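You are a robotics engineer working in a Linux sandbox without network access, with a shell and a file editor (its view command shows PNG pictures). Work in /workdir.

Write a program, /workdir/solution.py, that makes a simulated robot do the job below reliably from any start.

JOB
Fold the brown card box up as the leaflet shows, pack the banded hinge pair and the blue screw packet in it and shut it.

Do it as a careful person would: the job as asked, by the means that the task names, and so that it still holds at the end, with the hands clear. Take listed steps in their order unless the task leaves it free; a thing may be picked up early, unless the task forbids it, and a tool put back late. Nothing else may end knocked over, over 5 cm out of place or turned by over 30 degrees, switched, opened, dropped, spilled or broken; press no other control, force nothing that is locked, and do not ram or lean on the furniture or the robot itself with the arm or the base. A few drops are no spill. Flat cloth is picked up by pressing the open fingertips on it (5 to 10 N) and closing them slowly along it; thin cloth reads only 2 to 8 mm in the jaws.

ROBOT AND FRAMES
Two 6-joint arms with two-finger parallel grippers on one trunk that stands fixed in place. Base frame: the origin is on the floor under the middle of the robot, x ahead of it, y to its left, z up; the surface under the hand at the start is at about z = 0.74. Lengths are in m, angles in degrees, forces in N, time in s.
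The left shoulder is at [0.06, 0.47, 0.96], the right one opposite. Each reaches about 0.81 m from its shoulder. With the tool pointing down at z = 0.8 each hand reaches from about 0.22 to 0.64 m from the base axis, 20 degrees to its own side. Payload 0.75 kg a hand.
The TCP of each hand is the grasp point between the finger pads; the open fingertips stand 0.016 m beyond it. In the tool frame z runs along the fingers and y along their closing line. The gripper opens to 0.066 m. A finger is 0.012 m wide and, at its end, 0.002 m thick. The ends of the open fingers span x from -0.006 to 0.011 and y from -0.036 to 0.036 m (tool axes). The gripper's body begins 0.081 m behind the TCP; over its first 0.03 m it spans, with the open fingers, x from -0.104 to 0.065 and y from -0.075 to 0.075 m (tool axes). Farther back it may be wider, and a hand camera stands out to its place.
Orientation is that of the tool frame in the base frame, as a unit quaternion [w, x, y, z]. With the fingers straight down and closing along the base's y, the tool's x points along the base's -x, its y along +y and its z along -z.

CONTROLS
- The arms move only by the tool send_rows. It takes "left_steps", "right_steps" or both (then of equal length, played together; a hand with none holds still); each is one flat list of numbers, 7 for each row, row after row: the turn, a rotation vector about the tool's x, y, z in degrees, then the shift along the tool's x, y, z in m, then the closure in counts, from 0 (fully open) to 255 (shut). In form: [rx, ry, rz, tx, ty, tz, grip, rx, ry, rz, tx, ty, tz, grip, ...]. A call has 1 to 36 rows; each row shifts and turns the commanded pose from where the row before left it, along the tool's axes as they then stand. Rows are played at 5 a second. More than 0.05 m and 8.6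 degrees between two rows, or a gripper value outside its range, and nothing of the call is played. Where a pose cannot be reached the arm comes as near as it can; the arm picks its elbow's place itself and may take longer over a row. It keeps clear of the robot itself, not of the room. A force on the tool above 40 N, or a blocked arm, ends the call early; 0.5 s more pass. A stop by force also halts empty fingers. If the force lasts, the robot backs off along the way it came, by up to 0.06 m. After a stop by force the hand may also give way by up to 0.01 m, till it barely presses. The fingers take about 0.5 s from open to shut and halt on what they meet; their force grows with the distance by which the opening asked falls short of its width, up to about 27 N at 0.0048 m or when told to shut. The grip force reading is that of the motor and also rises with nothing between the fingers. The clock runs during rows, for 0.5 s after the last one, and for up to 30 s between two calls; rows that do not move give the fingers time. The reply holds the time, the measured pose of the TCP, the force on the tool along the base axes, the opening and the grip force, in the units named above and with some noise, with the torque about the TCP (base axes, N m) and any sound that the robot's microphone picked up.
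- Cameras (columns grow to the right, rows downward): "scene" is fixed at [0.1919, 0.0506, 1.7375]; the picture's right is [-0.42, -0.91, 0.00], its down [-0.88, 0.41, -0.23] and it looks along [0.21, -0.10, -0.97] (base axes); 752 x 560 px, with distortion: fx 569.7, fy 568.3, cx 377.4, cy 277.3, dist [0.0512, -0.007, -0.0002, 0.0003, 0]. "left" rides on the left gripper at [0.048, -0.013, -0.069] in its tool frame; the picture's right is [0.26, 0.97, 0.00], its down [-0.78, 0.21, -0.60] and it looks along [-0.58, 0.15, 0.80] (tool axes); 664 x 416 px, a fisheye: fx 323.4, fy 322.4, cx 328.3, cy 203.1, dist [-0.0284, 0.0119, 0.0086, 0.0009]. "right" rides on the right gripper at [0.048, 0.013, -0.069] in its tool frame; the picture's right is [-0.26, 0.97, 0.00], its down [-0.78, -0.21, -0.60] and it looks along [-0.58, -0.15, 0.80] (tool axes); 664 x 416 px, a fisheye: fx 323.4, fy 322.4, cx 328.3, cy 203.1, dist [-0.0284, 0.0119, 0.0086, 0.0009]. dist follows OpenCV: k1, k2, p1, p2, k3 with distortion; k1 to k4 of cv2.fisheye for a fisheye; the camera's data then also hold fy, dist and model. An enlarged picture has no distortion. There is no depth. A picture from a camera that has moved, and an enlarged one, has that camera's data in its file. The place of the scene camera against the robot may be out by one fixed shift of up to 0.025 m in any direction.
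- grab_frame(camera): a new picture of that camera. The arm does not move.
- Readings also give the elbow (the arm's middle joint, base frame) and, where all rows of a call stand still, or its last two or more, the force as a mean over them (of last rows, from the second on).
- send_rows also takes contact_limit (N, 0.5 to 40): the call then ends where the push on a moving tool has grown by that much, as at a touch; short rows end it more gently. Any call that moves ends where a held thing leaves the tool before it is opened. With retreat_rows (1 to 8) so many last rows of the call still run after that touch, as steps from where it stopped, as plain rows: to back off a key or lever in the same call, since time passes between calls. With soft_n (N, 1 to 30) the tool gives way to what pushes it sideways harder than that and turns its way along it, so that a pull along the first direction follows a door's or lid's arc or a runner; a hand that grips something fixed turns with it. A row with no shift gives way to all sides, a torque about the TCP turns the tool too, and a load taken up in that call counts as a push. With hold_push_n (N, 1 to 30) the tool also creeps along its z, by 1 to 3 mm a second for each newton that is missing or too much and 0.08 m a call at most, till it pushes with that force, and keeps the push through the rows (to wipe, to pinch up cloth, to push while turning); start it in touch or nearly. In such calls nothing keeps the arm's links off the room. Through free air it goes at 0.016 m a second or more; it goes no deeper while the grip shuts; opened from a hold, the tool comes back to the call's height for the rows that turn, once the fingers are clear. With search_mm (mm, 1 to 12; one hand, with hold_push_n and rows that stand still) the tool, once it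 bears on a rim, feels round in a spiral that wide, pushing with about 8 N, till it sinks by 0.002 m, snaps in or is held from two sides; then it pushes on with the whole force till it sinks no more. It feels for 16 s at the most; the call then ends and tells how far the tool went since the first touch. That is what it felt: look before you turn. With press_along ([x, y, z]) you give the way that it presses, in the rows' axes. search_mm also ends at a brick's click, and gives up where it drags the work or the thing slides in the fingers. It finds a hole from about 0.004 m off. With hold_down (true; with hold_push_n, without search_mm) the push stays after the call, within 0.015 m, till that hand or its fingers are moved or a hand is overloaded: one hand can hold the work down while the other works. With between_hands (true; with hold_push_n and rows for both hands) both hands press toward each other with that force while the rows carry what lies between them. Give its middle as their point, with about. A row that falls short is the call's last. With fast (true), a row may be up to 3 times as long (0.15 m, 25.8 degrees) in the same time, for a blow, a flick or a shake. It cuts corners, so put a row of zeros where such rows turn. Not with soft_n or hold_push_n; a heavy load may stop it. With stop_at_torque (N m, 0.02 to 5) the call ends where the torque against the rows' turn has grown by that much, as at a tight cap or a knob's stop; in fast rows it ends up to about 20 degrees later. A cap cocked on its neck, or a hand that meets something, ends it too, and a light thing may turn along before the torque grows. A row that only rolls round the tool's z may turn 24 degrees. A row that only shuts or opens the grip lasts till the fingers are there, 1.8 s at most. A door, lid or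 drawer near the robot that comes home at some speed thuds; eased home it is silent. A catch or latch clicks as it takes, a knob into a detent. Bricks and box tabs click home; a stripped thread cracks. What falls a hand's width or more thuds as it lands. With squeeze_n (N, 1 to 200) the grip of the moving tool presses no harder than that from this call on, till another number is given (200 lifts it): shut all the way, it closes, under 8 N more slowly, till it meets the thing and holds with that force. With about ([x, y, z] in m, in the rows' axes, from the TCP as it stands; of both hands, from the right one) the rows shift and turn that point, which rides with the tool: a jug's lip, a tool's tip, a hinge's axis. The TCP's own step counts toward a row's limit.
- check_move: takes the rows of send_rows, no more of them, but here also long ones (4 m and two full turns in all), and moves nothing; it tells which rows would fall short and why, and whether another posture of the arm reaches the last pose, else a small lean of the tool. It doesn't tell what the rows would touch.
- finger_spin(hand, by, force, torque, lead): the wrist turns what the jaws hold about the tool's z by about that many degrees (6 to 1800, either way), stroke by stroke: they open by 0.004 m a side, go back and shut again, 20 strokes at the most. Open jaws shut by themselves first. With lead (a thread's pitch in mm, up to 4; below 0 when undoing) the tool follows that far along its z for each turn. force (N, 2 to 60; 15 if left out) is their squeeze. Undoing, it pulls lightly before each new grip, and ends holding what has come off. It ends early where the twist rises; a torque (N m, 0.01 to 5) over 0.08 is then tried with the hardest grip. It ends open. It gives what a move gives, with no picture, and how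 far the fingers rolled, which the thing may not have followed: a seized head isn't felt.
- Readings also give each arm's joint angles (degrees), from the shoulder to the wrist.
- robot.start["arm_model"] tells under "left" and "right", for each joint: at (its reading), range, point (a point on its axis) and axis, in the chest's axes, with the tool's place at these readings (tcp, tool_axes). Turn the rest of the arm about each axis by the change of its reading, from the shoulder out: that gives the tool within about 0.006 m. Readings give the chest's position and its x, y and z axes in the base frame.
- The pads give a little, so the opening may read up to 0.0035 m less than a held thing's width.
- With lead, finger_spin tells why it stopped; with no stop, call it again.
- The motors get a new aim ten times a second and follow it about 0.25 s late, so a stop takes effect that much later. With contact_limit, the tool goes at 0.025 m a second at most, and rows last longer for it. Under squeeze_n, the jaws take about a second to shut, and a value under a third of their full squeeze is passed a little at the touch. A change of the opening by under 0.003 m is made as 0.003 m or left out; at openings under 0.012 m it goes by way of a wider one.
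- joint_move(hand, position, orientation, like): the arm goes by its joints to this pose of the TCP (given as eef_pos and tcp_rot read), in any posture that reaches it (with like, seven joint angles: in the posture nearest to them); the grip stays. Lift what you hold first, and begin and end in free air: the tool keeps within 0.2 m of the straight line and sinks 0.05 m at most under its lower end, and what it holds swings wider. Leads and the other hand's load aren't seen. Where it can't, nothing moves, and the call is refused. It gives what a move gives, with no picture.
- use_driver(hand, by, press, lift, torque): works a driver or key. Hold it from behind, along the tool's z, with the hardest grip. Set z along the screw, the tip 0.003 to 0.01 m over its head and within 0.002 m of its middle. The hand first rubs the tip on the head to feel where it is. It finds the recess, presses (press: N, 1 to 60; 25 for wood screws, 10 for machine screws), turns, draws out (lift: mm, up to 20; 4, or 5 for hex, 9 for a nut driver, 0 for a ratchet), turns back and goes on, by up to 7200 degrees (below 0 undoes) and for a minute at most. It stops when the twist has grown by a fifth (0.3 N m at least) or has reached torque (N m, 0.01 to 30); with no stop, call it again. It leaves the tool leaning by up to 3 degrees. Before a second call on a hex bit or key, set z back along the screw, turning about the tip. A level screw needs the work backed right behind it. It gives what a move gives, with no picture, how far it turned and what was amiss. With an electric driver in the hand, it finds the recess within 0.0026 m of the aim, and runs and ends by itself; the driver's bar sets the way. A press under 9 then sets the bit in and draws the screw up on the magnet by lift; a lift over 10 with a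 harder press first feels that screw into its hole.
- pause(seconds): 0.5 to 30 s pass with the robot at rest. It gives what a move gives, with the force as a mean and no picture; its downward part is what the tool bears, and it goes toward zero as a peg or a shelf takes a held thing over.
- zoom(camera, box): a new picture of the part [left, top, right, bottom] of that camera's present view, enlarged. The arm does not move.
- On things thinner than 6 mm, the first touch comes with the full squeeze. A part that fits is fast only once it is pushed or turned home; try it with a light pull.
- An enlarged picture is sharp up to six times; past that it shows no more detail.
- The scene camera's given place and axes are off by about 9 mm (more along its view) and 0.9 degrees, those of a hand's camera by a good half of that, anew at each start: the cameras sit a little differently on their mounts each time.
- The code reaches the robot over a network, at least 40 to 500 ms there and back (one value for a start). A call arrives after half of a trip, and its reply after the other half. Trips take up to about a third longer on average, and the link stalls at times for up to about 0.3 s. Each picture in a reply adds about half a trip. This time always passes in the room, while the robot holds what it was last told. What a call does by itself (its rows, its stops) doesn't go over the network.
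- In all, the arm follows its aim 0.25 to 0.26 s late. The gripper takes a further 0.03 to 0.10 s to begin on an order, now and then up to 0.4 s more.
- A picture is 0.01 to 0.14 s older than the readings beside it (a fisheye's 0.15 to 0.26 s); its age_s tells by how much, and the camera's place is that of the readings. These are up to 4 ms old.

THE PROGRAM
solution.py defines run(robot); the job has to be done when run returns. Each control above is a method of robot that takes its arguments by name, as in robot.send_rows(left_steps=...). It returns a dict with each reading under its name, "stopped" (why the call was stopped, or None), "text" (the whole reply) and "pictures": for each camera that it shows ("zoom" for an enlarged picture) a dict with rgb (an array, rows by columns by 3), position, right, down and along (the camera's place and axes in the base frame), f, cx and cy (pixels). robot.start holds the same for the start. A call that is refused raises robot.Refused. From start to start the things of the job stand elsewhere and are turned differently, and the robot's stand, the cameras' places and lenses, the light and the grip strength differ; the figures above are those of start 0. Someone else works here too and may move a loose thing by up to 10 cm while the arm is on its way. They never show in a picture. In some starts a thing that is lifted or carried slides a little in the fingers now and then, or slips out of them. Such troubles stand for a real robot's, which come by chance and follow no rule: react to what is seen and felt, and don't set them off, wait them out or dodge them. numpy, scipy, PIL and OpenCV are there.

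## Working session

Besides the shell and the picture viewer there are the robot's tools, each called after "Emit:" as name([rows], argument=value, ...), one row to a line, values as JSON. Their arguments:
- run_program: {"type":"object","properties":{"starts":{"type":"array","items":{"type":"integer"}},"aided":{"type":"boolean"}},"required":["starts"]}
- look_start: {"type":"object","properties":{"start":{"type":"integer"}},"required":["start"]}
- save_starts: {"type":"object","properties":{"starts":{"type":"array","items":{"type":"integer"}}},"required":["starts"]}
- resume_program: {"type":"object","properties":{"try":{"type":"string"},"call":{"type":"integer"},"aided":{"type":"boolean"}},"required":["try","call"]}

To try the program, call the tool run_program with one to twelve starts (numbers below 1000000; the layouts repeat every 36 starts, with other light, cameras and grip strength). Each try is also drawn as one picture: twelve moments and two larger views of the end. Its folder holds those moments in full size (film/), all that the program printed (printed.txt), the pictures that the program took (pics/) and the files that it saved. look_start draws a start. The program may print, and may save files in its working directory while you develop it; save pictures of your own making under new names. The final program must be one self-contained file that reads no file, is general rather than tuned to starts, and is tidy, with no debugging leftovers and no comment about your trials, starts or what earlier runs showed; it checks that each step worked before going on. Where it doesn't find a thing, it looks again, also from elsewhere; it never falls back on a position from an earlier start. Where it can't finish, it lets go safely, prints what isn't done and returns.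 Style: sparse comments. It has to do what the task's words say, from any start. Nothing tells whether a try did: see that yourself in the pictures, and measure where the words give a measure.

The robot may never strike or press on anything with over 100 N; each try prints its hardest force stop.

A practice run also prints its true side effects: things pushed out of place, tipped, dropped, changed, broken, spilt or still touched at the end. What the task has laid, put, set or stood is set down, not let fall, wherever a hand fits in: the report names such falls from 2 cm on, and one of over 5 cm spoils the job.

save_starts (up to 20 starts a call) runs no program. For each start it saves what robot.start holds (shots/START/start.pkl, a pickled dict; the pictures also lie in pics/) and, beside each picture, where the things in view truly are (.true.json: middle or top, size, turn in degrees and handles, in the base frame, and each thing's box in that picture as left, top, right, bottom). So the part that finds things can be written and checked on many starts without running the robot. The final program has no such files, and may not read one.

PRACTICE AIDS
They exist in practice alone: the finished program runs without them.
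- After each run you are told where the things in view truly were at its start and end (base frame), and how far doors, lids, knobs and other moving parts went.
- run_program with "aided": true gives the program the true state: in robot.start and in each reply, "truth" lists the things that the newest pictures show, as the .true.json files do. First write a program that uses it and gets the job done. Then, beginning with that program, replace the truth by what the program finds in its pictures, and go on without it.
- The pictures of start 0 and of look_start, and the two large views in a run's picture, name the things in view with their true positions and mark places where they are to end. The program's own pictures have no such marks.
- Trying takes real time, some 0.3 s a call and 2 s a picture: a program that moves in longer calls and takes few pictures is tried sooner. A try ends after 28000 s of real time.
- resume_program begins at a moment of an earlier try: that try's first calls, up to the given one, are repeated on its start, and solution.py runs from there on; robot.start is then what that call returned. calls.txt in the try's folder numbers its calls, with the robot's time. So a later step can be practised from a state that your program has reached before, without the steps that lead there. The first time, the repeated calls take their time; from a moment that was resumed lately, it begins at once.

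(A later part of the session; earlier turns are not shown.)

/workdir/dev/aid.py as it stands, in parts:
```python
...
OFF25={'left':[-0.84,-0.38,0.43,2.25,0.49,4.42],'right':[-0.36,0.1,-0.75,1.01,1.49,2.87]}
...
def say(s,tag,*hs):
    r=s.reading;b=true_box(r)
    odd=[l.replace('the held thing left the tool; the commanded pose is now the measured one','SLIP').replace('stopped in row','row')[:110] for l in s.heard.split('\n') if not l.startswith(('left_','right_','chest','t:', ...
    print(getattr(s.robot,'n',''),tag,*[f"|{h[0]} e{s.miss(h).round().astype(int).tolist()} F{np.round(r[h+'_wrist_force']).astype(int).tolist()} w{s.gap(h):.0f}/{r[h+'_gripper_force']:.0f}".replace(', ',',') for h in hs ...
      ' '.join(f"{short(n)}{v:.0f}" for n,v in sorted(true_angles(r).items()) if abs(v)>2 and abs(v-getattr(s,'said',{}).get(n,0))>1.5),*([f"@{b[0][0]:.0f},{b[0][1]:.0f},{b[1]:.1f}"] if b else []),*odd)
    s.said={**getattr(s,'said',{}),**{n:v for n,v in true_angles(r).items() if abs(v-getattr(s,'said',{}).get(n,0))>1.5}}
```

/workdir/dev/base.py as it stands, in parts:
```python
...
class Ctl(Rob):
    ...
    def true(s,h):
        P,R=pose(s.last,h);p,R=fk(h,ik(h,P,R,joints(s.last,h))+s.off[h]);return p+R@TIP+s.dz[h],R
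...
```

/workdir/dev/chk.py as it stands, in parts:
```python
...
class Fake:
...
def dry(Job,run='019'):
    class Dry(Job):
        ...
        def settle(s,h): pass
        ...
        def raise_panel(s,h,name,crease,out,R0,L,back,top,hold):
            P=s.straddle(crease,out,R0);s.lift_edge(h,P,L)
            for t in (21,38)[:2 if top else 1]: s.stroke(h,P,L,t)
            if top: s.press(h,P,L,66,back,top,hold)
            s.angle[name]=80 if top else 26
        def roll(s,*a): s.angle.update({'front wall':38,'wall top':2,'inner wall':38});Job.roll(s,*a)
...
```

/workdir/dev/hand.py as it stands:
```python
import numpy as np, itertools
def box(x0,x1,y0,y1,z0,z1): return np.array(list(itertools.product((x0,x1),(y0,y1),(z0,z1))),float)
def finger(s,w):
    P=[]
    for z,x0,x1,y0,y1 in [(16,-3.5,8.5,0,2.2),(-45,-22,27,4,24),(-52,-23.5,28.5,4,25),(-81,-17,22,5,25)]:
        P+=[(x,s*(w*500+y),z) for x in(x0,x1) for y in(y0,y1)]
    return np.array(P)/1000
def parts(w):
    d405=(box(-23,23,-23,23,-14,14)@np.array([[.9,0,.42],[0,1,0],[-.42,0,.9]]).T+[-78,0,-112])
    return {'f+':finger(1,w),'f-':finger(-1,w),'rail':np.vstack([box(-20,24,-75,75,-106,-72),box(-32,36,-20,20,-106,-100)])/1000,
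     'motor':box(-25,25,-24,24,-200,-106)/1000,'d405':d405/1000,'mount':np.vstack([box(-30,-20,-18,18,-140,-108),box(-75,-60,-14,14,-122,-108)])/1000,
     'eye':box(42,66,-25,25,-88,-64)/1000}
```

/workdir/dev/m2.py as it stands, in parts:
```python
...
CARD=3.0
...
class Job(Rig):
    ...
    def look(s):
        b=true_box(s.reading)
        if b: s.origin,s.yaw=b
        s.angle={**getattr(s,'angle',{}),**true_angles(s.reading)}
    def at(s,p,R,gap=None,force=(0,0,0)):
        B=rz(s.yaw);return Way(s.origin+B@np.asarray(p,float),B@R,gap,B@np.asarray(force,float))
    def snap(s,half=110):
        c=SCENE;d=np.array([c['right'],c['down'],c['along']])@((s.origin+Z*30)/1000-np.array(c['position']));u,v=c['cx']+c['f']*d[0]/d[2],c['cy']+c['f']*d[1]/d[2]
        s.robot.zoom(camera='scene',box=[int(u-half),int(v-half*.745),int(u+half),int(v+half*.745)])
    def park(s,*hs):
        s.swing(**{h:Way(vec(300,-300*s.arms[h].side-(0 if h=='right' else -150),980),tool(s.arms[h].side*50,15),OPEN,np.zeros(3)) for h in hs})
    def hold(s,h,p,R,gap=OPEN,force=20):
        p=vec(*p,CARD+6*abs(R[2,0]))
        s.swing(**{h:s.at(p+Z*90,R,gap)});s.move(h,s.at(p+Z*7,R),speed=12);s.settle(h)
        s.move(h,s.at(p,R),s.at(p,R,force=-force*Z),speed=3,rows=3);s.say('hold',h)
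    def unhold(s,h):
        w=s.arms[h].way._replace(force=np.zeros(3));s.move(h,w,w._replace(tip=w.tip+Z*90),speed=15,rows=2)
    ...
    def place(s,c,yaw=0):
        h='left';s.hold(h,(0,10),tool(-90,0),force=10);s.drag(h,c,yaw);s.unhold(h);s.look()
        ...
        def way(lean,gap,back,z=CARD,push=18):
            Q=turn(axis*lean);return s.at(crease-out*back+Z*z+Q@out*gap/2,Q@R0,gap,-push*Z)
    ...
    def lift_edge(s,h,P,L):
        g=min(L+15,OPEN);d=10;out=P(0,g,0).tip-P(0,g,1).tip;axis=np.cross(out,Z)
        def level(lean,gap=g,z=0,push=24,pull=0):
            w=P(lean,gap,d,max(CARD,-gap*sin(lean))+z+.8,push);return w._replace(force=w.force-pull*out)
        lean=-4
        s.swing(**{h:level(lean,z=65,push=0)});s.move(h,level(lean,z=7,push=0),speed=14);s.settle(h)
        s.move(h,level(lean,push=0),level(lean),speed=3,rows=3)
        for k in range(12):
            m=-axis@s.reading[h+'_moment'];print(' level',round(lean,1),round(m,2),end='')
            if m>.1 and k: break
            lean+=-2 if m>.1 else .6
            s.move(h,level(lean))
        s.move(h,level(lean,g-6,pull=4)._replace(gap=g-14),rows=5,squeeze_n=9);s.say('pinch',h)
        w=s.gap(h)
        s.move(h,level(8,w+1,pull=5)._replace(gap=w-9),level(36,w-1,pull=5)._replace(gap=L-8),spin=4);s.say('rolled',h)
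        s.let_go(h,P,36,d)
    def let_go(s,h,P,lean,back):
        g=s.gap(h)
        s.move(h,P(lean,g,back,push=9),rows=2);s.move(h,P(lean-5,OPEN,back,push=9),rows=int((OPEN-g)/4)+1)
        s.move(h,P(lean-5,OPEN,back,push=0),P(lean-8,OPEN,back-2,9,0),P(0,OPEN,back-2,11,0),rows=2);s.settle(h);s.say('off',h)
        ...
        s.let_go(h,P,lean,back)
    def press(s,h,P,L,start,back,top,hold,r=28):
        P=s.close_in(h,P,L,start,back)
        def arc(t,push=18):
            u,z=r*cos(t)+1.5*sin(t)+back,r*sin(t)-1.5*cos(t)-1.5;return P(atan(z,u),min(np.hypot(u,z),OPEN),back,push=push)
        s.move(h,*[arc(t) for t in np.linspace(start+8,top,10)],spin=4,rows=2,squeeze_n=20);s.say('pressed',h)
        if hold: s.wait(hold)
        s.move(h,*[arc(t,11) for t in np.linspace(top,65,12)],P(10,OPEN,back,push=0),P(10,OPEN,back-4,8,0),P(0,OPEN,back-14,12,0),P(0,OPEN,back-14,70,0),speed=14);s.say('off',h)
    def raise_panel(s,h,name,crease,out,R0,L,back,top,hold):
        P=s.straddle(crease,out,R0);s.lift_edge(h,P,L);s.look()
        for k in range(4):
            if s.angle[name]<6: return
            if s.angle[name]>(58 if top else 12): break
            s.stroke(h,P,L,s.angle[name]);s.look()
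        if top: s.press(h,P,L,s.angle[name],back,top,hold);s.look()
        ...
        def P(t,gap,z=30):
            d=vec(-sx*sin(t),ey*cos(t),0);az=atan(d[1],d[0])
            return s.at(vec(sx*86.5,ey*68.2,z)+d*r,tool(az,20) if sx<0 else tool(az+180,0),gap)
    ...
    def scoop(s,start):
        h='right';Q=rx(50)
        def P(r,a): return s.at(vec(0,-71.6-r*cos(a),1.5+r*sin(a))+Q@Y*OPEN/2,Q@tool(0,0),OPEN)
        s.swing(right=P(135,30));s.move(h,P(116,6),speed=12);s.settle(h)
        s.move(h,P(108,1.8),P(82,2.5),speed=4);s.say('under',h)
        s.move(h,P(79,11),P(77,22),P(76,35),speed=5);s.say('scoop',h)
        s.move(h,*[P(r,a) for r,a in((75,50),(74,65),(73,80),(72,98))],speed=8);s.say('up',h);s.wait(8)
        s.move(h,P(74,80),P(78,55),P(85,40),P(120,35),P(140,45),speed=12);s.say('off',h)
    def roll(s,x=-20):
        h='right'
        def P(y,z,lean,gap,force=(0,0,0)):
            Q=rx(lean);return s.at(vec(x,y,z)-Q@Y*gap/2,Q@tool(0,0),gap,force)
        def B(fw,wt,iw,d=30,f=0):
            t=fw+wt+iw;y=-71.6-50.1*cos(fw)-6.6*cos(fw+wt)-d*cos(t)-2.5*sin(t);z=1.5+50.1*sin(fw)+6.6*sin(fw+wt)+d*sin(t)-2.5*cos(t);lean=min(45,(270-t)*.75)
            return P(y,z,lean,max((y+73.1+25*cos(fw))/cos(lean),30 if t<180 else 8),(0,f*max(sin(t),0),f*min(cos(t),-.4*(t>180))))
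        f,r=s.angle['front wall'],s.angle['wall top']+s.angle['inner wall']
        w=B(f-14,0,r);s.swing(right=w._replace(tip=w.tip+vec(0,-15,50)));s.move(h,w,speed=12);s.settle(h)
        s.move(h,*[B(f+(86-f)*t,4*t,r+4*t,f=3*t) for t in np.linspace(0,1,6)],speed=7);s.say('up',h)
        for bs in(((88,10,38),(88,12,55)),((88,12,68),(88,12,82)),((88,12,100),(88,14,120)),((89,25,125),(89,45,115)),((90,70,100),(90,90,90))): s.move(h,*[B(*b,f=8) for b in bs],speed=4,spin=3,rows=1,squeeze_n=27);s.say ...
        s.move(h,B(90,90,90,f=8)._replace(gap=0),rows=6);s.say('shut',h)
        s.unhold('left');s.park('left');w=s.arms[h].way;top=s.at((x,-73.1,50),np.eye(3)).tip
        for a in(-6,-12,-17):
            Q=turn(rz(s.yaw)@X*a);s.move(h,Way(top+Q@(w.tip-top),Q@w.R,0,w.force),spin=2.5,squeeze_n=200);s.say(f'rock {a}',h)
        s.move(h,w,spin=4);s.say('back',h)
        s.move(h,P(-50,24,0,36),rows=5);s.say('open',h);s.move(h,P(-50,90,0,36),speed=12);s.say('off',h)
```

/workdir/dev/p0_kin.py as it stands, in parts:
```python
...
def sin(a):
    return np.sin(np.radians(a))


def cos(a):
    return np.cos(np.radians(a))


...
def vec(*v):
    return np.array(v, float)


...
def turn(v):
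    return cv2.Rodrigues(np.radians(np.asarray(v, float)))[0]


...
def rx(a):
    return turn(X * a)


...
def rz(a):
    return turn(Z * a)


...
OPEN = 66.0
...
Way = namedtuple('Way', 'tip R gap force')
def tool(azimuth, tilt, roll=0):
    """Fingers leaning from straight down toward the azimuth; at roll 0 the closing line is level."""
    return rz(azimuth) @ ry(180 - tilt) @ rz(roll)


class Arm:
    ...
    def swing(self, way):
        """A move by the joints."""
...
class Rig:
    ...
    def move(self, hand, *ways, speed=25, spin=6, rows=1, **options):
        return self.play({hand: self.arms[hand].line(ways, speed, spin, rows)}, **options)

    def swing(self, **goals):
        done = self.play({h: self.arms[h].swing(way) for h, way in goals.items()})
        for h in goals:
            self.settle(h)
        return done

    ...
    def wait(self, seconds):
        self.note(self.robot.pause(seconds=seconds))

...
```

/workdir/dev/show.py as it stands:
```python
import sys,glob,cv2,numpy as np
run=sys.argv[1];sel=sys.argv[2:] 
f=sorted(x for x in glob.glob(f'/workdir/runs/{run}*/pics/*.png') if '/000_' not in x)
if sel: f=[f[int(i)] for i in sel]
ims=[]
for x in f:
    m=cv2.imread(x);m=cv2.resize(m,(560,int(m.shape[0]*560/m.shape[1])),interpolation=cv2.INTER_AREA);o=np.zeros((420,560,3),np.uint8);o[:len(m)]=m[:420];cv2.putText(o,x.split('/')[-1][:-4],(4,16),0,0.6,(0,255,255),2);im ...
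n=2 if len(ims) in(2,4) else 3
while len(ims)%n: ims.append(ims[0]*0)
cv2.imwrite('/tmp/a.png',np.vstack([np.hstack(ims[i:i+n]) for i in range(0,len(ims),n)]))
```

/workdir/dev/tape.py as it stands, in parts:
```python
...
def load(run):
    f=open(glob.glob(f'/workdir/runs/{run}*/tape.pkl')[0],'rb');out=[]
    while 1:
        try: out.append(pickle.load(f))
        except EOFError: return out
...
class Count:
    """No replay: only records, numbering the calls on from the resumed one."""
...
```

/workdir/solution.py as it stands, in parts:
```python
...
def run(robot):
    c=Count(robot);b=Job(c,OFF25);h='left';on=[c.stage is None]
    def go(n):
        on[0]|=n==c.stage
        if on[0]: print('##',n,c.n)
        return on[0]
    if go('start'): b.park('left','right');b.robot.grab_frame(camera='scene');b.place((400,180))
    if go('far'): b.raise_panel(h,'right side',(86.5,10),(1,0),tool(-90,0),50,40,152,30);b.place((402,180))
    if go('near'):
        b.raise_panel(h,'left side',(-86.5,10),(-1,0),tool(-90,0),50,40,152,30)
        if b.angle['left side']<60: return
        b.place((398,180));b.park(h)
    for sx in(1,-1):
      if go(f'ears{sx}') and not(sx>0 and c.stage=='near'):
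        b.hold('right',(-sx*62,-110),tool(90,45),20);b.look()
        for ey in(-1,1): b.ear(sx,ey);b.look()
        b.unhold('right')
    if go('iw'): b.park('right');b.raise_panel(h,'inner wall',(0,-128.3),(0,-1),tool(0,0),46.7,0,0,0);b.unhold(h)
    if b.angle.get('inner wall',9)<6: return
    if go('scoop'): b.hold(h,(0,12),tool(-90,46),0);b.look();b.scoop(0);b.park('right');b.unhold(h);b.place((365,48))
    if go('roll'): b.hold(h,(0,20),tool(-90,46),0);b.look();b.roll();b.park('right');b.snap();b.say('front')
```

Emit:
resume_program(try="030_start25", call=132, aided=true)

```text
start 25: the program ran to its end; ended at 473 s after 12 calls; force stops 0; side effects: none; picture: runs/031_start25/film.png
truly, at the start (base frame, m): brown card box middle [0.354, 0.162, 0.741], turned 1.0 degrees; banded hinge pair middle [0.326, -0.119, 0.749], turned -51.0 degrees; brown card box inside top [0.354, 0.164, 0.743], turned 1.0 degrees; blue screw packet middle [0.49, -0.056, 0.751], turned 145.0 degrees; steel rod middle [0.337, -0.268, 0.809], turned -90.0 degrees; brown card box back wall middle [0.352, 0.259, 0.741], turned to -0.0 degrees (shut 90.0, open 0.0); brown card box inner wall middle [0.358, 0.009, 0.741], turned to -0.0 degrees (shut 90.0, open 0.0); brown card box right back ear middle [0.463, 0.261, 0.741], turned to 0.0 degrees (shut 90.0, open 0.0); brown card box right side middle [0.466, 0.164, 0.741], turned to -0.0 degrees (shut 90.0, open 0.0); brown card box wall top middle [0.357, 0.037, 0.741], turned to -0.0 degrees (shut 90.0, open 0.0); lugged wing middle [0.405, -0.304, 0.805], turned 90.0 degrees; brown card box front wall middle [0.356, 0.065, 0.741], turned to -0.0 degrees (shut 90.0, open 0.0); brown card box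 lid middle [0.35, 0.35, 0.741], turned to -0.0 degrees (shut 90.0, open 0.0); brass finial middle [0.274, -0.268, 0.769], turned -90.0 degrees; brown card box right lid wing middle [0.451, 0.355, 0.741], turned to 0.0 degrees (shut 90.0, open 0.0); brown card box left front ear middle [0.245, 0.062, 0.741], turned to -0.0 degrees (shut 90.0, open 0.0)
truly, at the end (base frame, m): brown card box middle [0.402, 0.187, 0.742], turned -1.0 degrees; banded hinge pair middle [0.326, -0.119, 0.749], turned -51.0 degrees; brown card box inside top [0.402, 0.188, 0.743], turned -1.0 degrees; blue screw packet middle [0.49, -0.056, 0.751], turned 145.0 degrees; brown card box inner wall middle [0.4, 0.034, 0.745], turned to -1.3 degrees (shut 90.0, open 0.0); brown card box wall top middle [0.401, 0.061, 0.742], turned to 7.2 degrees (shut 90.0, open 0.0); brown card box front wall middle [0.401, 0.09, 0.742], turned to -0.3 degrees (shut 90.0, open 0.0); brown card box right front ear middle [0.461, 0.118, 0.769], turned to 90.2 degrees (shut 90.0, open 0.0); brown card box left front ear middle [0.341, 0.118, 0.77], turned to 89.0 degrees (shut 90.0, open 0.0); brown card box right side middle [0.491, 0.186, 0.767], turned to 85.2 degrees (shut 90.0, open 0.0); steel rod middle [0.337, -0.268, 0.809], turned -90.0 degrees; brown card box left side middle [0.312, 0.187, 0.767], turned to 82.6 degrees (shut 90.0, open 0.0); black coil spring middle [0.337, -0.328, 0.791], turned -90.0 degrees; lugged wing middle [0.405, -0.304, 0.805], turned 90.0 degrees; brass finial middle [0.274, -0.268, 0.769], turned -90.0 degrees; brass tension collar middle [0.274, -0.328, 0.755], turned -90.0 degrees
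truly, parts that move: brown card box back wall turns from 90 (shut) to 0 (open) degrees: -0 at the start, -0.1 to 0.2 on the way, 0 at the end; brown card box inner wall turns from 90 (shut) to 0 (open) degrees: -0 at the start, -1.3 to 14 on the way, -1.3 at the end; brown card box right back ear turns from 90 (shut) to 0 (open) degrees: 0 at the start, 0 to 93.7 on the way, 93 at the end; brown card box right side turns from 90 (shut) to 0 (open) degrees: -0 at the start, -0 to 85.2 on the way, 85.2 at the end; brown card box wall top turns from 90 (shut) to 0 (open) degrees: -0 at the start, -0 to 26 on the way, 7.2 at the end; brown card box front wall turns from 90 (shut) to 0 (open) degrees: -0 at the start, -0.3 to 0.3 on the way, -0.3 at the end; brown card box lid turns from 90 (shut) to 0 (open) degrees: -0 at the start, -0.1 to 0.1 on the way, 0 at the end; brown card box right lid wing turns from 90 (shut) to 0 (open) degrees: 0 at the start, 0 to 0 on the way, 0 at the end
## iw 132
 level -4 -0.66 level -3.4 -0.93 level -2.8 0.29139 pinch |l e[0,0,0] F[5,-10,20] w61/10 lbe90 lfe89 ls83 rbe93 rfe94 rs84 @400,179,0.6
140 rolled |l e[-4,6,-2] F[2,-6,18] w51/7 iw14 rfe90 wt26 @400,187,-0.6
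143 off |l e[0,0,0] F[-5,6,2] w66/0 wt7 @402,187,-0.4
```

```bash
cd /workdir; python - <<'E'
s=open('dev/m2.py').read()
s=s.replace("g=min(L+15,OPEN);d=10;","g=min(L+15,OPEN);d=g-L-5;")
s=s.replace("s.angle[name]>(58 if top else 12)","s.angle[name]>(58 if top else 19)")
s=s.replace("P(108,1.8),P(82,2.5)","P(108,1.8),P(80,2.5)").replace("P(79,11),P(77,22),P(76,35)","P(77,11),P(75,22),P(74,35)").replace("((75,50),(74,65),(73,80),(72,98))","((73,50),(72,65),(71,80),(70,96))")
s=s.replace("def B(fw,wt,iw,d=30,f=0):","def B(fw,wt,iw,d=28,f=0):")
s=s.replace("w=B(f-14,0,r)","w=B(f-14,r,0)").replace("B(f+(86-f)*t,4*t,r+4*t,f=3*t)","B(f+(86-f)*t,r+4*t,3*t,f=3*t)")
s=s.replace("(((88,10,38),(88,12,55)),((88,12,68),(88,12,82)),((88,12,100),(88,14,120)),((89,25,125),(89,45,115)),((90,70,100),(90,90,90)))","(((88,42,8),(88,58,9)),((88,72,10),(88,84,10)),((88,92,20),(88,93,40)),((89,93,55),(89,93,68)),((90,92,80),(90,90,90)))")
s=s.replace("for a in(-6,-12,-17):","for a in(-6,-12,-17)[:3*('click' not in s.heard_all)]:")
open('dev/m2.py','w').write(s)
s=open('solution.py').read()
s=s.replace("b.raise_panel(h,'inner wall',(0,-128.3),(0,-1),tool(0,0),46.7,0,0,0)","b.raise_panel(h,'wall top',(0,-121.7),(0,-1),tool(0,0),53.3,0,0,0)").replace("b.angle.get('inner wall',9)<6","b.angle.get('wall top',9)<6")
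s=s.replace("b.unhold(h)\n    if b.angle","b.unhold(h);b.place((398,178))\n    if b.angle")
open('solution.py','w').write(s)
s=open('dev/m2.py').read()
s=s.replace("            if s.angle[name]<6: return","            if s.angle[name]<4: return")
s=s.replace("    say=say\n","    say=say;heard_all=''\n")
open('dev/m2.py','w').write(s)
E
python dev/chk.py | grep -v level;echo "iw 132" > dev/resume.txt
```

```text
## start 0
## far 0
off ['l jump -16']
## near 0
ear in ['hands 22eye/rail']
## ears-1 0
ear in ['l jump -19']
ear back ['l jump -17']
## iw 0
## roll 0
shut ['hands 23d405/rail']
rock -6 ['hands 20f+/rail']
```

Emit:
resume_program(try="030_start25", call=132, aided=true)

```text
start 25: the program ran to its end; ended at 669 s after 83 calls; force stops 0; side effects: none; picture: runs/032_start25/film.png
truly, at the start (base frame, m): brown card box middle [0.354, 0.162, 0.741], turned 1.0 degrees; banded hinge pair middle [0.326, -0.119, 0.749], turned -51.0 degrees; brown card box inside top [0.354, 0.164, 0.743], turned 1.0 degrees; blue screw packet middle [0.49, -0.056, 0.751], turned 145.0 degrees; steel rod middle [0.337, -0.268, 0.809], turned -90.0 degrees; brown card box back wall middle [0.352, 0.259, 0.741], turned to -0.0 degrees (shut 90.0, open 0.0); brown card box inner wall middle [0.358, 0.009, 0.741], turned to -0.0 degrees (shut 90.0, open 0.0); brown card box right back ear middle [0.463, 0.261, 0.741], turned to 0.0 degrees (shut 90.0, open 0.0); brown card box right side middle [0.466, 0.164, 0.741], turned to -0.0 degrees (shut 90.0, open 0.0); brown card box wall top middle [0.357, 0.037, 0.741], turned to -0.0 degrees (shut 90.0, open 0.0); lugged wing middle [0.405, -0.304, 0.805], turned 90.0 degrees; brown card box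 front wall middle [0.356, 0.065, 0.741], turned to -0.0 degrees (shut 90.0, open 0.0); brown card box lid middle [0.35, 0.35, 0.741], turned to -0.0 degrees (shut 90.0, open 0.0); brass finial middle [0.274, -0.268, 0.769], turned -90.0 degrees; brown card box right lid wing middle [0.451, 0.355, 0.741], turned to 0.0 degrees (shut 90.0, open 0.0); brown card box left front ear middle [0.245, 0.062, 0.741], turned to -0.0 degrees (shut 90.0, open 0.0)
truly, at the end (base frame, m): brown card box middle [0.362, 0.046, 0.741], turned -6.0 degrees; banded hinge pair middle [0.326, -0.119, 0.749], turned -51.0 degrees; brown card box inside top [0.362, 0.048, 0.743], turned -6.0 degrees; blue screw packet middle [0.49, -0.056, 0.751], turned 145.0 degrees; steel rod middle [0.337, -0.268, 0.809], turned -90.0 degrees; black coil spring middle [0.337, -0.328, 0.791], turned -90.0 degrees; lugged wing middle [0.405, -0.304, 0.805], turned 90.0 degrees; brass finial middle [0.274, -0.268, 0.769], turned -90.0 degrees; brass tension collar middle [0.274, -0.328, 0.755], turned -90.0 degrees; parts board middle [0.339, -0.298, 0.765], turned -90.0 degrees; brown card box lid flap middle [0.392, 0.32, 0.742], turned to 0.0 degrees (shut 90.0, open 0.0); twin barrel middle [0.274, -0.52, 0.78], turned -90.0 degrees; brown card box left lid wing middle [0.282, 0.247, 0.742], turned to 0.0 degrees (shut 90.0, open 0.0); brown card box wall top middle [0.351, -0.055, 0.784], turned to 56.7 degrees (shut 90.0, open 0.0); brown card box inner wall middle [0.353, -0.03, 0.793], turned to 58.7 degrees (shut 90.0, open 0.0); brown card box lid middle [0.382, 0.233, 0.742], turned to -0.1 degrees (shut 90.0, open 0.0)
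truly, parts that move: brown card box back wall turns from 90 (shut) to 0 (open) degrees: -0 at the start, -0.8 to 0.2 on the way, 0 at the end; brown card box inner wall turns from 90 (shut) to 0 (open) degrees: -0 at the start, -0.9 to 115.7 on the way, 58.7 at the end; brown card box right back ear turns from 90 (shut) to 0 (open) degrees: 0 at the start, 0 to 93.1 on the way, 92.2 at the end; brown card box right side turns from 90 (shut) to 0 (open) degrees: -0 at the start, -0 to 91.6 on the way, 89.7 at the end; brown card box wall top turns from 90 (shut) to 0 (open) degrees: -0 at the start, -0 to 97.8 on the way, 56.7 at the end; brown card box front wall turns from 90 (shut) to 0 (open) degrees: -0 at the start, -0.2 to 90.9 on the way, 51.5 at the end; brown card box lid turns from 90 (shut) to 0 (open) degrees: -0 at the start, -0.1 to -0 on the way, -0.1 at the end; brown card box right lid wing turns from 90 (shut) to 0 (open) degrees: 0 at the start, 0 to 0.1 on the way, 0.1 at the end
## iw 132
 level -4 -0.82 level -3.4 -0.67 level -2.8 -0.12 level -2.2 0.72140 pinch |l e[-1,2,0] F[6,-11,20] w64/7 lbe90 lfe89 ls83 rbe93 rfe94 rs84 @400,182,0.4
141 rolled |l e[-4,7,-2] F[1,-7,15] w53/6 iw13 wt28 @399,189,-0.4
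144 off |l e[0,0,0] F[-5,6,2] w66/0 rfe90 wt10 @402,190,0.1
147 rolled |l e[-4,1,0] F[-2,1,18] w54/1 iw13 wt34 @401,204,-0.7
150 off |l e[0,0,0] F[-4,5,2] w66/0 wt12 @401,204,-0.5
153 rolled |l e[-4,-1,0] F[2,-3,14] w53/0 wt14 @400,218,-1.3
156 off |l e[0,0,0] F[-4,5,1] w66/0  @401,218,-0.9
159 rolled |l e[-5,0,-1] F[4,-7,13] w52/0 wt16 @401,233,-2.0
162 off |l e[0,0,0] F[-4,5,2] w66/0  @402,235,-1.3
165 rolled |l e[-4,-1,0] F[1,-3,17] w53/4 iw12 wt49 @402,245,-2.0
168 off |l e[0,0,0] F[-4,5,0] w66/0 wt23 @403,246,-2.0
172 hold |l e[1,-1,1] F[4,0,15] w66/0  @404,246,-1.8
174 slid |l e[2,5,1] F[1,5,12] w66/0  @397,178,-2.2
## scoop 175
178 hold |l e[-2,-1,0] F[3,0,22] w0/0  @396,177,-2.5
181 under |r e[0,-1,1] F[-2,-3,3] w66/0  @396,177,-2.5
182 scoop |r e[0,-3,-4] F[-1,-3,-3] w66/0 fw14 iw5 wt37 @396,177,-2.5
183 up |r e[2,-1,3] F[-4,-6,3] w66/0 fw79 @396,177,-2.5
185 off |r e[2,0,1] F[0,0,-2] w66/0 fw45 wt24 @396,177,-2.5
190 hold |l e[0,0,1] F[0,0,20] w66/0  @396,176,-2.5
192 slid |l e[9,10,1] F[3,7,15] w66/0 fw40 @366,49,-5.1
## roll 193
196 hold |l e[-1,1,0] F[3,-1,22] w0/0  @363,47,-5.2
199 up |r e[1,0,2] F[-1,-4,3] w30/0 fw81 iw3 wt31 @363,47,-5.2
200 roll (88, 58, 9) |r e[0,1,2] F[-1,-1,5] w43/2 fw91 iw8 lfe96 rfe95 wt46 @363,47,-5.2
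201 roll (88, 84, 10) |r e[-1,-2,0] F[2,2,6] w51/2 fw88 iw10 ls88 rs88 wt82 @363,47,-5.2
202 roll (88, 93, 40) |r e[0,1,7] F[0,1,10] w39/4 iw20 lfe93 ls91 rs92 wt96 @363,47,-5.2
203 roll (89, 93, 68) |r e[3,2,6] F[1,1,4] w20/4 iw54 lfe90 rfe90 @363,47,-5.2
204 roll (90, 90, 90) |r e[3,5,7] F[2,2,4] w16/29 iw62 @363,47,-5.2
205 shut |r e[3,5,7] F[3,5,6] w16/29  @362,47,-5.4
208 rock -6 |r e[1,5,8] F[0,-2,6] w17/31 iw64 @361,45,-5.8
209 rock -12 |r e[1,7,9] F[-2,-1,7] w18/33 iw68 ls90 wt92 @361,43,-6.2
210 rock -17 |r e[1,8,10] F[0,1,8] w19/33 fw90 iw71 wt89 @360,43,-6.2
211 back |r e[1,0,10] F[0,0,7] w8/33 iw116 rs90 wt64 @361,45,-6.0
212 open |r e[1,1,9] F[0,1,1] w36/0 fw86 iw76 @361,43,-6.2
213 off |r e[2,0,3] F[1,1,-3] w36/0 fw52 iw59 ls88 wt57 @362,46,-6.2
215 front  @362,46,-6.0
```

```bash
cd /workdir; cp solution.py dev/s_full.py; cat > solution.py <<'E'
import sys;sys.path.insert(0,'/workdir/dev')
from m2 import *
def run(robot):
    c=Count(robot);s=Job(c,OFF25);h='right';a=s.arms[h];a.way=a.way._replace(gap=0)
    s.say('now',h);w=a.way;top=s.at((-20,-73.1,50),np.eye(3)).tip
    for k in(-3,-6,-9,-12,-15):
        Q=turn(rz(s.yaw)@X*k);s.move(h,Way(top+Q@(w.tip-top),Q@w.R,0,-3*Z),spin=1.5,squeeze_n=16);s.say(f'rock {k}',h)
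    w=a.way
    for g in(12,15,18,24,34): s.move(h,w._replace(gap=g),rows=3);s.say('open',h)
    s.move(h,Way(w.tip+Z*50,w.R,34,np.zeros(3)),speed=10);s.say('up',h);s.look()
    if s.angle['front wall']>80:
        s.move(h,s.at((-20,-68.3,62),tool(0,0),0),rows=4);s.move(h,s.at((-20,-68.3,54),tool(0,0),0),s.at((-20,-68.3,53),tool(0,0),0,-25*Z),rows=5);s.say('press',h)
        s.move(h,s.at((-20,-68.3,90),tool(0,0),0),rows=5);s.say('up',h)
    s.park('right');s.snap();s.say('end')
E
echo "x 211" > dev/resume.txt
```

```text
(no output)
```

Emit:
resume_program(try="032_start25", call=211, aided=true)

```text
start 25: the program ran to its end; ended at 689 s after 16 calls; force stops 0; side effects: none; picture: runs/033_start25/film.png
truly, at the start (base frame, m): brown card box middle [0.354, 0.162, 0.741], turned 1.0 degrees; banded hinge pair middle [0.326, -0.119, 0.749], turned -51.0 degrees; brown card box inside top [0.354, 0.164, 0.743], turned 1.0 degrees; blue screw packet middle [0.49, -0.056, 0.751], turned 145.0 degrees; steel rod middle [0.337, -0.268, 0.809], turned -90.0 degrees; brown card box back wall middle [0.352, 0.259, 0.741], turned to -0.0 degrees (shut 90.0, open 0.0); brown card box inner wall middle [0.358, 0.009, 0.741], turned to -0.0 degrees (shut 90.0, open 0.0); brown card box right back ear middle [0.463, 0.261, 0.741], turned to 0.0 degrees (shut 90.0, open 0.0); brown card box right side middle [0.466, 0.164, 0.741], turned to -0.0 degrees (shut 90.0, open 0.0); brown card box wall top middle [0.357, 0.037, 0.741], turned to -0.0 degrees (shut 90.0, open 0.0); lugged wing middle [0.405, -0.304, 0.805], turned 90.0 degrees; brown card box front wall middle [0.356, 0.065, 0.741], turned to -0.0 degrees (shut 90.0, open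 0.0); brown card box lid middle [0.35, 0.35, 0.741], turned to -0.0 degrees (shut 90.0, open 0.0); brass finial middle [0.274, -0.268, 0.769], turned -90.0 degrees; brown card box right lid wing middle [0.451, 0.355, 0.741], turned to 0.0 degrees (shut 90.0, open 0.0); brown card box left front ear middle [0.245, 0.062, 0.741], turned to -0.0 degrees (shut 90.0, open 0.0)
truly, at the end (base frame, m): brown card box middle [0.36, 0.04, 0.742], turned -6.0 degrees; banded hinge pair middle [0.326, -0.119, 0.749], turned -51.0 degrees; brown card box inside top [0.36, 0.041, 0.743], turned -6.0 degrees; blue screw packet middle [0.49, -0.056, 0.751], turned 145.0 degrees; steel rod middle [0.337, -0.268, 0.809], turned -90.0 degrees; black coil spring middle [0.337, -0.328, 0.791], turned -90.0 degrees; lugged wing middle [0.405, -0.304, 0.805], turned 90.0 degrees; brass finial middle [0.274, -0.268, 0.769], turned -90.0 degrees; brass tension collar middle [0.274, -0.328, 0.755], turned -90.0 degrees; parts board middle [0.339, -0.298, 0.765], turned -90.0 degrees; twin barrel middle [0.274, -0.52, 0.78], turned -90.0 degrees; brown card box lid flap middle [0.389, 0.313, 0.742], turned to -0.1 degrees (shut 90.0, open 0.0); brown card box left lid wing middle [0.28, 0.24, 0.742], turned to 0.0 degrees (shut 90.0, open 0.0); brown card box wall top middle [0.353, -0.028, 0.792], turned to 79.9 degrees (shut 90.0, open 0.0); brown card box lid middle [0.38, 0.227, 0.742], turned to 0.0 degrees (shut 90.0, open 0.0); brown card box front wall middle [0.353, -0.032, 0.767], turned to 89.5 degrees (shut 90.0, open 0.0)
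truly, parts that move: brown card box back wall turns from 90 (shut) to 0 (open) degrees: -0 at the start, -0.8 to 0.2 on the way, -0 at the end; brown card box inner wall turns from 90 (shut) to 0 (open) degrees: -0 at the start, -0.9 to 115.7 on the way, 99.2 at the end; brown card box right back ear turns from 90 (shut) to 0 (open) degrees: 0 at the start, 0 to 93.1 on the way, 92.2 at the end; brown card box right side turns from 90 (shut) to 0 (open) degrees: -0 at the start, -0 to 91.6 on the way, 90 at the end; brown card box wall top turns from 90 (shut) to 0 (open) degrees: -0 at the start, -0 to 97.8 on the way, 79.9 at the end; brown card box front wall turns from 90 (shut) to 0 (open) degrees: -0 at the start, -0.2 to 90.9 on the way, 89.5 at the end; brown card box lid turns from 90 (shut) to 0 (open) degrees: -0 at the start, -0.1 to 0.1 on the way, 0 at the end; brown card box right lid wing turns from 90 (shut) to 0 (open) degrees: 0 at the start, 0 to 0.1 on the way, 0.1 at the end
211 now |r e[0,0,0] F[0,0,6] w8/33 fw90 iw116 lbe88 lfe90 ls89 rbe92 rfe90 rs90 wt64 @361,45,-6.0
212 rock -3 |r e[0,1,0] F[-3,-4,9] w8/18 iw113 wt67 @361,45,-6.0
213 rock -6 |r e[0,1,0] F[-1,-4,8] w9/18 iw109 wt71 @361,45,-6.0
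214 rock -9 |r e[0,2,0] F[-1,-3,7] w10/16 iw105 wt75 @361,45,-6.0
215 rock -12 |r e[0,3,0] F[-2,-2,10] w10/17 iw101 wt80 @361,45,-6.0 heard: click, click
216 rock -15 |r e[0,3,1] F[-3,-5,8] w11/17  @361,45,-6.0
217 open |r e[-3,-3,-11] F[-2,-3,2] w14/5  @360,41,-6.0
218 open |r e[-3,-3,-11] F[-1,-4,2] w14/5  @360,41,-6.0
219 open |r e[-4,-4,-14] F[-1,-1,0] w17/0 iw99 @360,40,-6.0
220 open |r e[-4,-4,-14] F[0,-2,1] w25/0  @360,40,-6.0
221 open |r e[-4,-4,-14] F[-1,-2,1] w34/0  @360,40,-6.0
222 up |r e[-2,1,-4] F[0,0,-2] w34/0  @360,40,-6.0
224 press |r e[0,-1,0] F[0,1,30] w0/18  @360,40,-6.0
225 up |r e[1,-1,-4] F[0,-1,-2] w0/18  @360,40,-6.0
227 end  @360,40,-6.0
```

```bash
cd /workdir; cat dev/boxm.py; sed -n 1,200p dev/base.py | grep -n "def \|class " | head -50
```

```text
from base import *
def both(half): return [(x,y) for x,y in half]+[(-x,y) for x,y in half[::-1]]
def mir(P): return [(-x,y) for x,y in P[::-1]]
FE=[(89.5,-68.2),(89.5,-127.2),(124.6,-127.2),(134.6,-107.2),(134.6,-68.2)]
BE=[(89.5,68.2),(134.6,68.2),(134.6,105.2),(124.6,125.2),(89.5,125.2)]
SI=[(86.5,-68.2),(136.5,-68.2),(136.5,68.2),(86.5,68.2)]
WI=[(82.5,127.6),(90.6,129),(98.9,134.8),(107.3,144.3),(115.9,157.4),(124.3,173.5),(124.3,231.1),(82.5,247.3)]
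PAN={'floor':(None,None,None,both([(86.5,-71.6),(86.5,71.6)])),
'right side':('floor',(86.5,0),(0,-1),SI),'left side':('floor',(-86.5,0),(0,1),mir(SI)),
'right front ear':('right side',(0,-68.2),(-1,0),FE),'left front ear':('left side',(0,-68.2),(-1,0),mir(FE)),
'right back ear':('right side',(0,68.2),(1,0),BE),'left back ear':('left side',(0,68.2),(1,0),mir(BE)),
'front wall':('floor',(0,-71.6),(-1,0),both([(87.8,-121.7),(87.8,-76.8),(86.5,-71.6)])),
'wall top':('front wall',(0,-121.7),(-1,0),both([(83.7,-128.3),(83.9,-121.7)])),
'inner wall':('wall top',(0,-128.3),(-1,0),both([(80.7,-175),(83.7,-128.3)])),
'back wall':('floor',(0,71.6),(1,0),both([(86.6,71.6),(86.6,121.6)])),
'lid':('back wall',(0,121.6),(1,0),both([(82.5,121.6),(82.5,254.5)])),
'right lid wing':('lid',(82.3,0),(0,-1),WI),'left lid wing':('lid',(-82.3,0),(0,1),mir(WI)),
'lid flap':('lid',(0,254.5),(1,0),both([(77.3,254.5),(65.8,295.7)]))}
TAB=[(30,-175),(31.9,-178),(63.1,-178),(65,-175)];SLOT=[(29.1,-66.9),(65.9,-66.9),(65.9,-62.4),(29.1,-62.4)]
def frames(ang):
    F={}
    for n,(par,piv,ax,_) in PAN.items():
        if par is None: F[n]=(np.zeros(3),np.eye(3));continue
        t,R=F[par];o=np.r_[piv,1.5]/1000;Q=er(np.r_[ax,0]*ang.get(n,0.));F[n]=(t+R@(o-Q@o),R@Q)
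    return F
def solids(ang):
    F=frames(ang);return {n:np.array([F[n][0]+F[n][1]@[x/1000,y/1000,z] for z in(0,.003) for x,y in PAN[n][3]]) for n in PAN}
S=2
def flat_sdf():
    m=np.zeros((900*S,700*S),np.uint8);f=lambda P:np.round(((np.array(P)+[350,400])*S)*16).astype(np.int32)
    for P in [p[3] for p in PAN.values()]+[TAB,mir(TAB)]: cv2.fillPoly(m,[f(P)],1,cv2.LINE_8,4)
    for P in (SLOT,mir(SLOT)): cv2.fillPoly(m,[f(P)],0,cv2.LINE_8,4)
    return (cv2.distanceTransform(1-m,cv2.DIST_L2,5)-cv2.distanceTransform(m,cv2.DIST_L2,5))/S+0.25
4:def rx(a): return Rot.from_euler('x',a,degrees=True).as_matrix()
5:def ry(a): return Rot.from_euler('y',a,degrees=True).as_matrix()
6:def rz(a): return Rot.from_euler('z',a,degrees=True).as_matrix()
7:def rv(R): return np.degrees(Rot.from_matrix(R).as_rotvec())
8:def er(v): return Rot.from_rotvec(np.radians(v)).as_matrix()
13:def shoulder(h): return np.array([0.06,-0.47*SG[h],0.96])
14:def fk(h,q,full=False):
25:def ik(h,p,R,like=None):
35:def pose(r,h):
37:def joints(r,h): return np.delete(np.array(r[h+'_joint angles']),2)
38:def rays(c,uv):
43:def camR(c):
45:def pix(c,d):
55:def proj(c,P): return pix(c,(np.asarray(P)-c['position'])@camR(c))
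56:def truth(r): return {t['name'].replace('brown card box ',''):t for t in r['truth']}
58:def true_box(things,flat=True):
66:class Rob:
67:    def __init__(s,robot):
69:    def rows(s,h,path):
75:    def play(s,paths,**k):
87:    def sync(s,h): s.cmd[h]=pose(s.last,h)
88:    def line(s,h,p1,R1=None,g=None,v=0.03,w=7,n=1,frm=None):
92:    def go(s,h,p1,R1=None,g=None,v=0.03,w=7,n=1,**k): return s.play({h:s.line(h,p1,R1,g,v,w,n)},**k)
93:    def shot(s,cam,tag=''):
95:    def zoom(s,P,half=63,tag='',cam='scene'):
99:    def save(s): pickle.dump(dict(log=s.log,pics=s.pics,start=s.r.start),open('data.pkl','wb'))
102:def droop(h,q,sg):
105:def tool(az,tilt,roll=0):
108:def grip(w): return float(np.clip(255*(1-w/0.066),0,255))
109:class Ctl(Rob):
110:    def __init__(s,robot,off,state=None):
115:    def state(s): return {k:pickle.loads(pickle.dumps(getattr(s,k))) for k in('sg','bias','q','dz','at','F','cmd','g','off')}
116:    def true(s,h):
118:    def sync(s,h):
120:    def comp(s,h,path):
130:    def seg(s,h,*way,v=0.025,w=6,n=1):
136:    def do(s,**k):
138:    def mv(s,h,*way,v=0.025,w=6,n=1,**k): return s.do(**{h:s.seg(h,*way,v=v,w=w,n=n)},**k)
139:    def err(s,h): return (s.true(h)[0]-s.at[h][0])*1000
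140:    def angles(s): return {n:t['now'] for n,t in truth(s.last).items() if abs(t.get('now',0))>0.9}
141:    def rep(s,tag,*hs):
```

```bash
cd /workdir; python dev/show.py 033; ls runs/033_start25/pics; python - <<'E'
import json
t=json.load(open('/workdir/shots/25/pics/000_scene.true.json'))
for x in (t if isinstance(t,list) else t.get('things',t)):
    if any(k in x['name'] for k in('lid','hinge pair','packet','inside','board','rod')) or x['name']=='brown card box': print(x)
E
```

```text
277_zoom.json
277_zoom.png
{'name': 'brown card box', 'centre': [0.354, 0.162, 0.741], 'size': [0.173, 0.143, 0.003], 'yaw': 1.0, 'tilt': 0, 'foot_top_z': [0.74, 0.743], 'box': [285, 213, 406, 332]}
{'name': 'banded hinge pair', 'centre': [0.326, -0.119, 0.749], 'size': [0.123, 0.043, 0.018], 'yaw': -51.0, 'tilt': 0, 'foot_top_z': [0.74, 0.758], 'box': [437, 352, 518, 386]}
{'name': 'brown card box inside', 'top': [0.354, 0.164, 0.743], 'size': [0.146, 0.106], 'yaw': 1.0}
{'name': 'blue screw packet', 'centre': [0.49, -0.056, 0.751], 'size': [0.072, 0.042, 0.022], 'yaw': 145.0, 'tilt': 0, 'foot_top_z': [0.74, 0.762], 'box': [481, 259, 497, 287]}
{'name': 'steel rod', 'centre': [0.337, -0.268, 0.809], 'size': [0.008, 0.008, 0.118], 'yaw': -90.0, 'tilt': 0, 'foot_top_z': [0.75, 0.868], 'box': [567, 405, 592, 416]}
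{'name': 'brown card box lid', 'centre': [0.35, 0.35, 0.741], 'moves': 'turns', 'axis': [1.0, 0.02, 0.0], 'pivot': [0.351, 0.283, 0.741], 'now': -0.0, 'shut_open': [90.0, 0.0], 'box': [203, 167, 315, 273]}
{'name': 'brown card box right lid wing', 'centre': [0.451, 0.355, 0.741], 'handles': [[0.465, 0.368, 0.741]], 'moves': 'turns', 'axis': [0.02, -1.0, 0.0], 'pivot': [0.432, 0.352, 0.741], 'now': 0.0, 'shut_open': [90.0, 0.0], 'box': [260, 157, 314, 200]}
```

View /tmp/a.png

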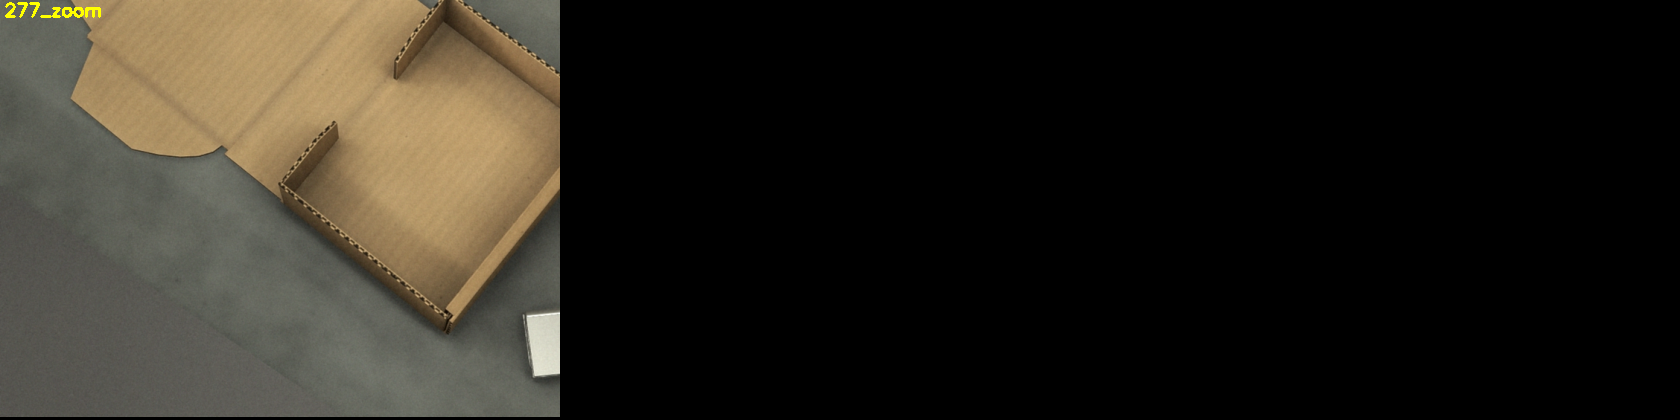

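```bash
cd /workdir; python - <<'E'
s=open('dev/m2.py').read()
s=s.replace("g=min(L+15,OPEN);d=g-L-5;","d=4;g=L+d+6;")
s=s.replace("level(lean,g-6,pull=4)._replace(gap=g-14)","level(lean,g-6,pull=4)._replace(gap=g-15)").replace("level(36,w-1,pull=5)._replace(gap=L-8),spin=4)","level(42,w-1,pull=5)._replace(gap=L-10),spin=4)").replace("s.let_go(h,P,36,d)","s.let_go(h,P,42,d)")
s=s.replace("def press(s,h,P,L,start,back,top,hold,r=28):\n","def press(s,h,P,L,start,back,top,hold):\n        r=.56*L\n")
s=s.replace("s.angle[name]>(58 if top else 19)","s.angle[name]>(58 if top or name=='lid flap' else 12)")
s=s.replace("def hold(s,h,p,R,gap=OPEN,force=20):\n        p=vec(*p,CARD+6*abs(R[2,0]))","def hold(s,h,p,R,gap=OPEN,force=20,z=CARD):\n        p=vec(*p,z+6*abs(R[2,0]))")
s+='''
    def lid_up(s):
        h='left';b0=s.angle['lid flap']
        def H(bw,lid,b,gap,t=16):
            e=bw+lid;p=vec(0,71.6+50*cos(bw)+132.9*cos(e)+t*cos(e+b),1.5+50*sin(bw)+132.9*sin(e)+t*sin(e+b));return s.at(p,rx(e+b-90)@tool(0,0),gap)
        s.swing(left=H(0,0,b0,36,95));s.move(h,H(0,0,b0,36),speed=12);s.settle(h);s.move(h,H(0,0,b0,0),rows=6,squeeze_n=12);s.say('grip',h)
        s.move(h,*[H(bw,min(bw/3,12),b0-bw/8,0) for bw in np.linspace(0,76,9)],speed=12,spin=4);s.say('lid up',h);s.wait(5)
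        s.move(h,*[H(bw,bw/8,b0-4,0) for bw in(65,55,42)],speed=12,spin=4);s.move(h,H(40,4,b0-4,24),rows=4);s.move(h,H(38,4,b0-4,24,70),speed=12);s.say('off',h)
    def lid_way(s,bw,lid,f=0,r=48):
        e=bw+lid;y=71.6+50*cos(bw)+r*cos(e)+2.5*sin(e);z=1.5+50*sin(bw)+r*sin(e)-2.5*cos(e)
        lean=np.interp(e,(40,90,140,180),(72,52,48,36));gap=np.clip((73.5-y)/cos(lean),6,OPEN);Q=rx(-lean)
        return s.at(vec(0,y,z)+Q@Y*gap/2,Q@tool(0,0),gap,(0,-f*sin(e)*(e<125),f*cos(e)))
    def lid_over(s):
        h='left';bw,lid=s.angle['back wall'],s.angle['lid'];W=s.lid_way;w=W(bw-3,lid-8)
        s.swing(left=w._replace(tip=w.tip+vec(0,125,75)));s.move(h,w._replace(tip=w.tip+vec(0,100,35)),w,speed=12);s.say('under',h)
        s.move(h,*[W(bw+(90-bw)*t,lid+8*t,2) for t in np.linspace(0,1,6)],speed=7,spin=3);s.say('wall up',h)
        for ls in((20,30),(38,45),(50,54),(58,62)): s.move(h,*[W(91,l,4) for l in ls],speed=4,spin=3,squeeze_n=12);s.say(f'lid {ls[-1]}',h);s.snap(80)
    def tuck(s):
        h='right';b0=s.angle['lid flap']
        def F(e,b,f=0,t=30):
            k=b-e;p=vec(0,71.6-132.9*cos(e)-t*cos(k)-3.7*sin(k),51.6+132.9*sin(e)-t*sin(k)+3.7*cos(k));return s.at(p,rx(30)@tool(0,0),0,(0,f,0))
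        e=90-s.angle['lid'];w=F(e,b0-15)
        s.swing(right=w._replace(tip=w.tip+vec(0,-15,40)));s.move(h,w,speed=10);s.settle(h)
        for eb in(((e,b0,1),(24,b0+10,3),(23,85,5)),((23,95,6),(22,103,6)),((19,102,6),(15.5,99,6))):
            s.move(h,*[F(*x) for x in eb],speed=3);s.say(f'flap {eb[-1]}',h);s.snap(80)
        s.move('left',s.lid_way(91,78,5),speed=3);s.say('follow','left')
        w=s.arms[h].way._replace(force=np.zeros(3));s.move(h,w._replace(tip=w.tip+vec(0,-25,6)),speed=6);s.say('off',h)
        s.move('left',s.lid_way(91,92,10),speed=3);s.say('shut','left')
'''
open('dev/m2.py','w').write(s)
open('solution.py','w').write('''import sys;sys.path.insert(0,'/workdir/dev')
from m2 import *
def run(robot):
    c=Count(robot);b=Job(c,OFF25);h='left';on=[c.stage is None]
    def go(n):
        on[0]|=n==c.stage
        if on[0]: print('##',n,c.n)
        return on[0]
    if go('flap'): b.park('left','right');b.place((400,60));b.raise_panel(h,'lid flap',(0,254.5),(0,1),tool(0,0),41.2,0,0,0);b.unhold(h);b.place((405,60))
    if go('wing1'): b.raise_panel(h,'left lid wing',(-82.3,202),(-1,0),tool(-90,0),42,46,165,15);b.place((385,60))
    if go('wing2'): b.raise_panel(h,'right lid wing',(82.3,202),(1,0),tool(-90,0),42,46,165,15);b.place((375,65))
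    if go('lid'): b.hold('right',(0,-68.5),tool(90,30),0,12,z=53);b.look();b.lid_up();b.look()
    if go('over'): b.lid_over();b.look()
    if go('tuck'):
        b.unhold('right');b.look();b.tuck();b.wait(20);w=b.arms[h].way._replace(force=np.zeros(3));b.move(h,w._replace(tip=w.tip+vec(0,25,40)),speed=6);b.say('free');b.park('left','right');b.wait(10);b.say('end');b.snap(80)
''')
s=open('dev/chk.py').read()
s=s.replace("s.angle[name]=80 if top else 26","s.angle[name]=80 if top else 62;s.angle.update({'back wall':38,'lid':4})\n        def tuck(s): s.angle['lid']=60;Job.tuck(s)")
open('dev/chk.py','w').write(s)
E
python dev/chk.py | grep -v level; echo "flap 227" > dev/resume.txt
```

```text
## flap 0
off ['l jump -26']
rolled ['l jump -17']
off ['l jump -26']
rolled ['l jump -18']
off ['l jump -19']
off ['l jump -18']
## lid 0
hold ['hands 0d405/d405']
grip ['hands 1d405/d405']
lid up ['l limit -9', 'l reach 7', 'hands 1rail/d405']
off ['l limit -3', 'hands 1rail/d405']
## over 0
under ['l table 6rail']
wall up ['l table 11rail']
## tuck 0
```

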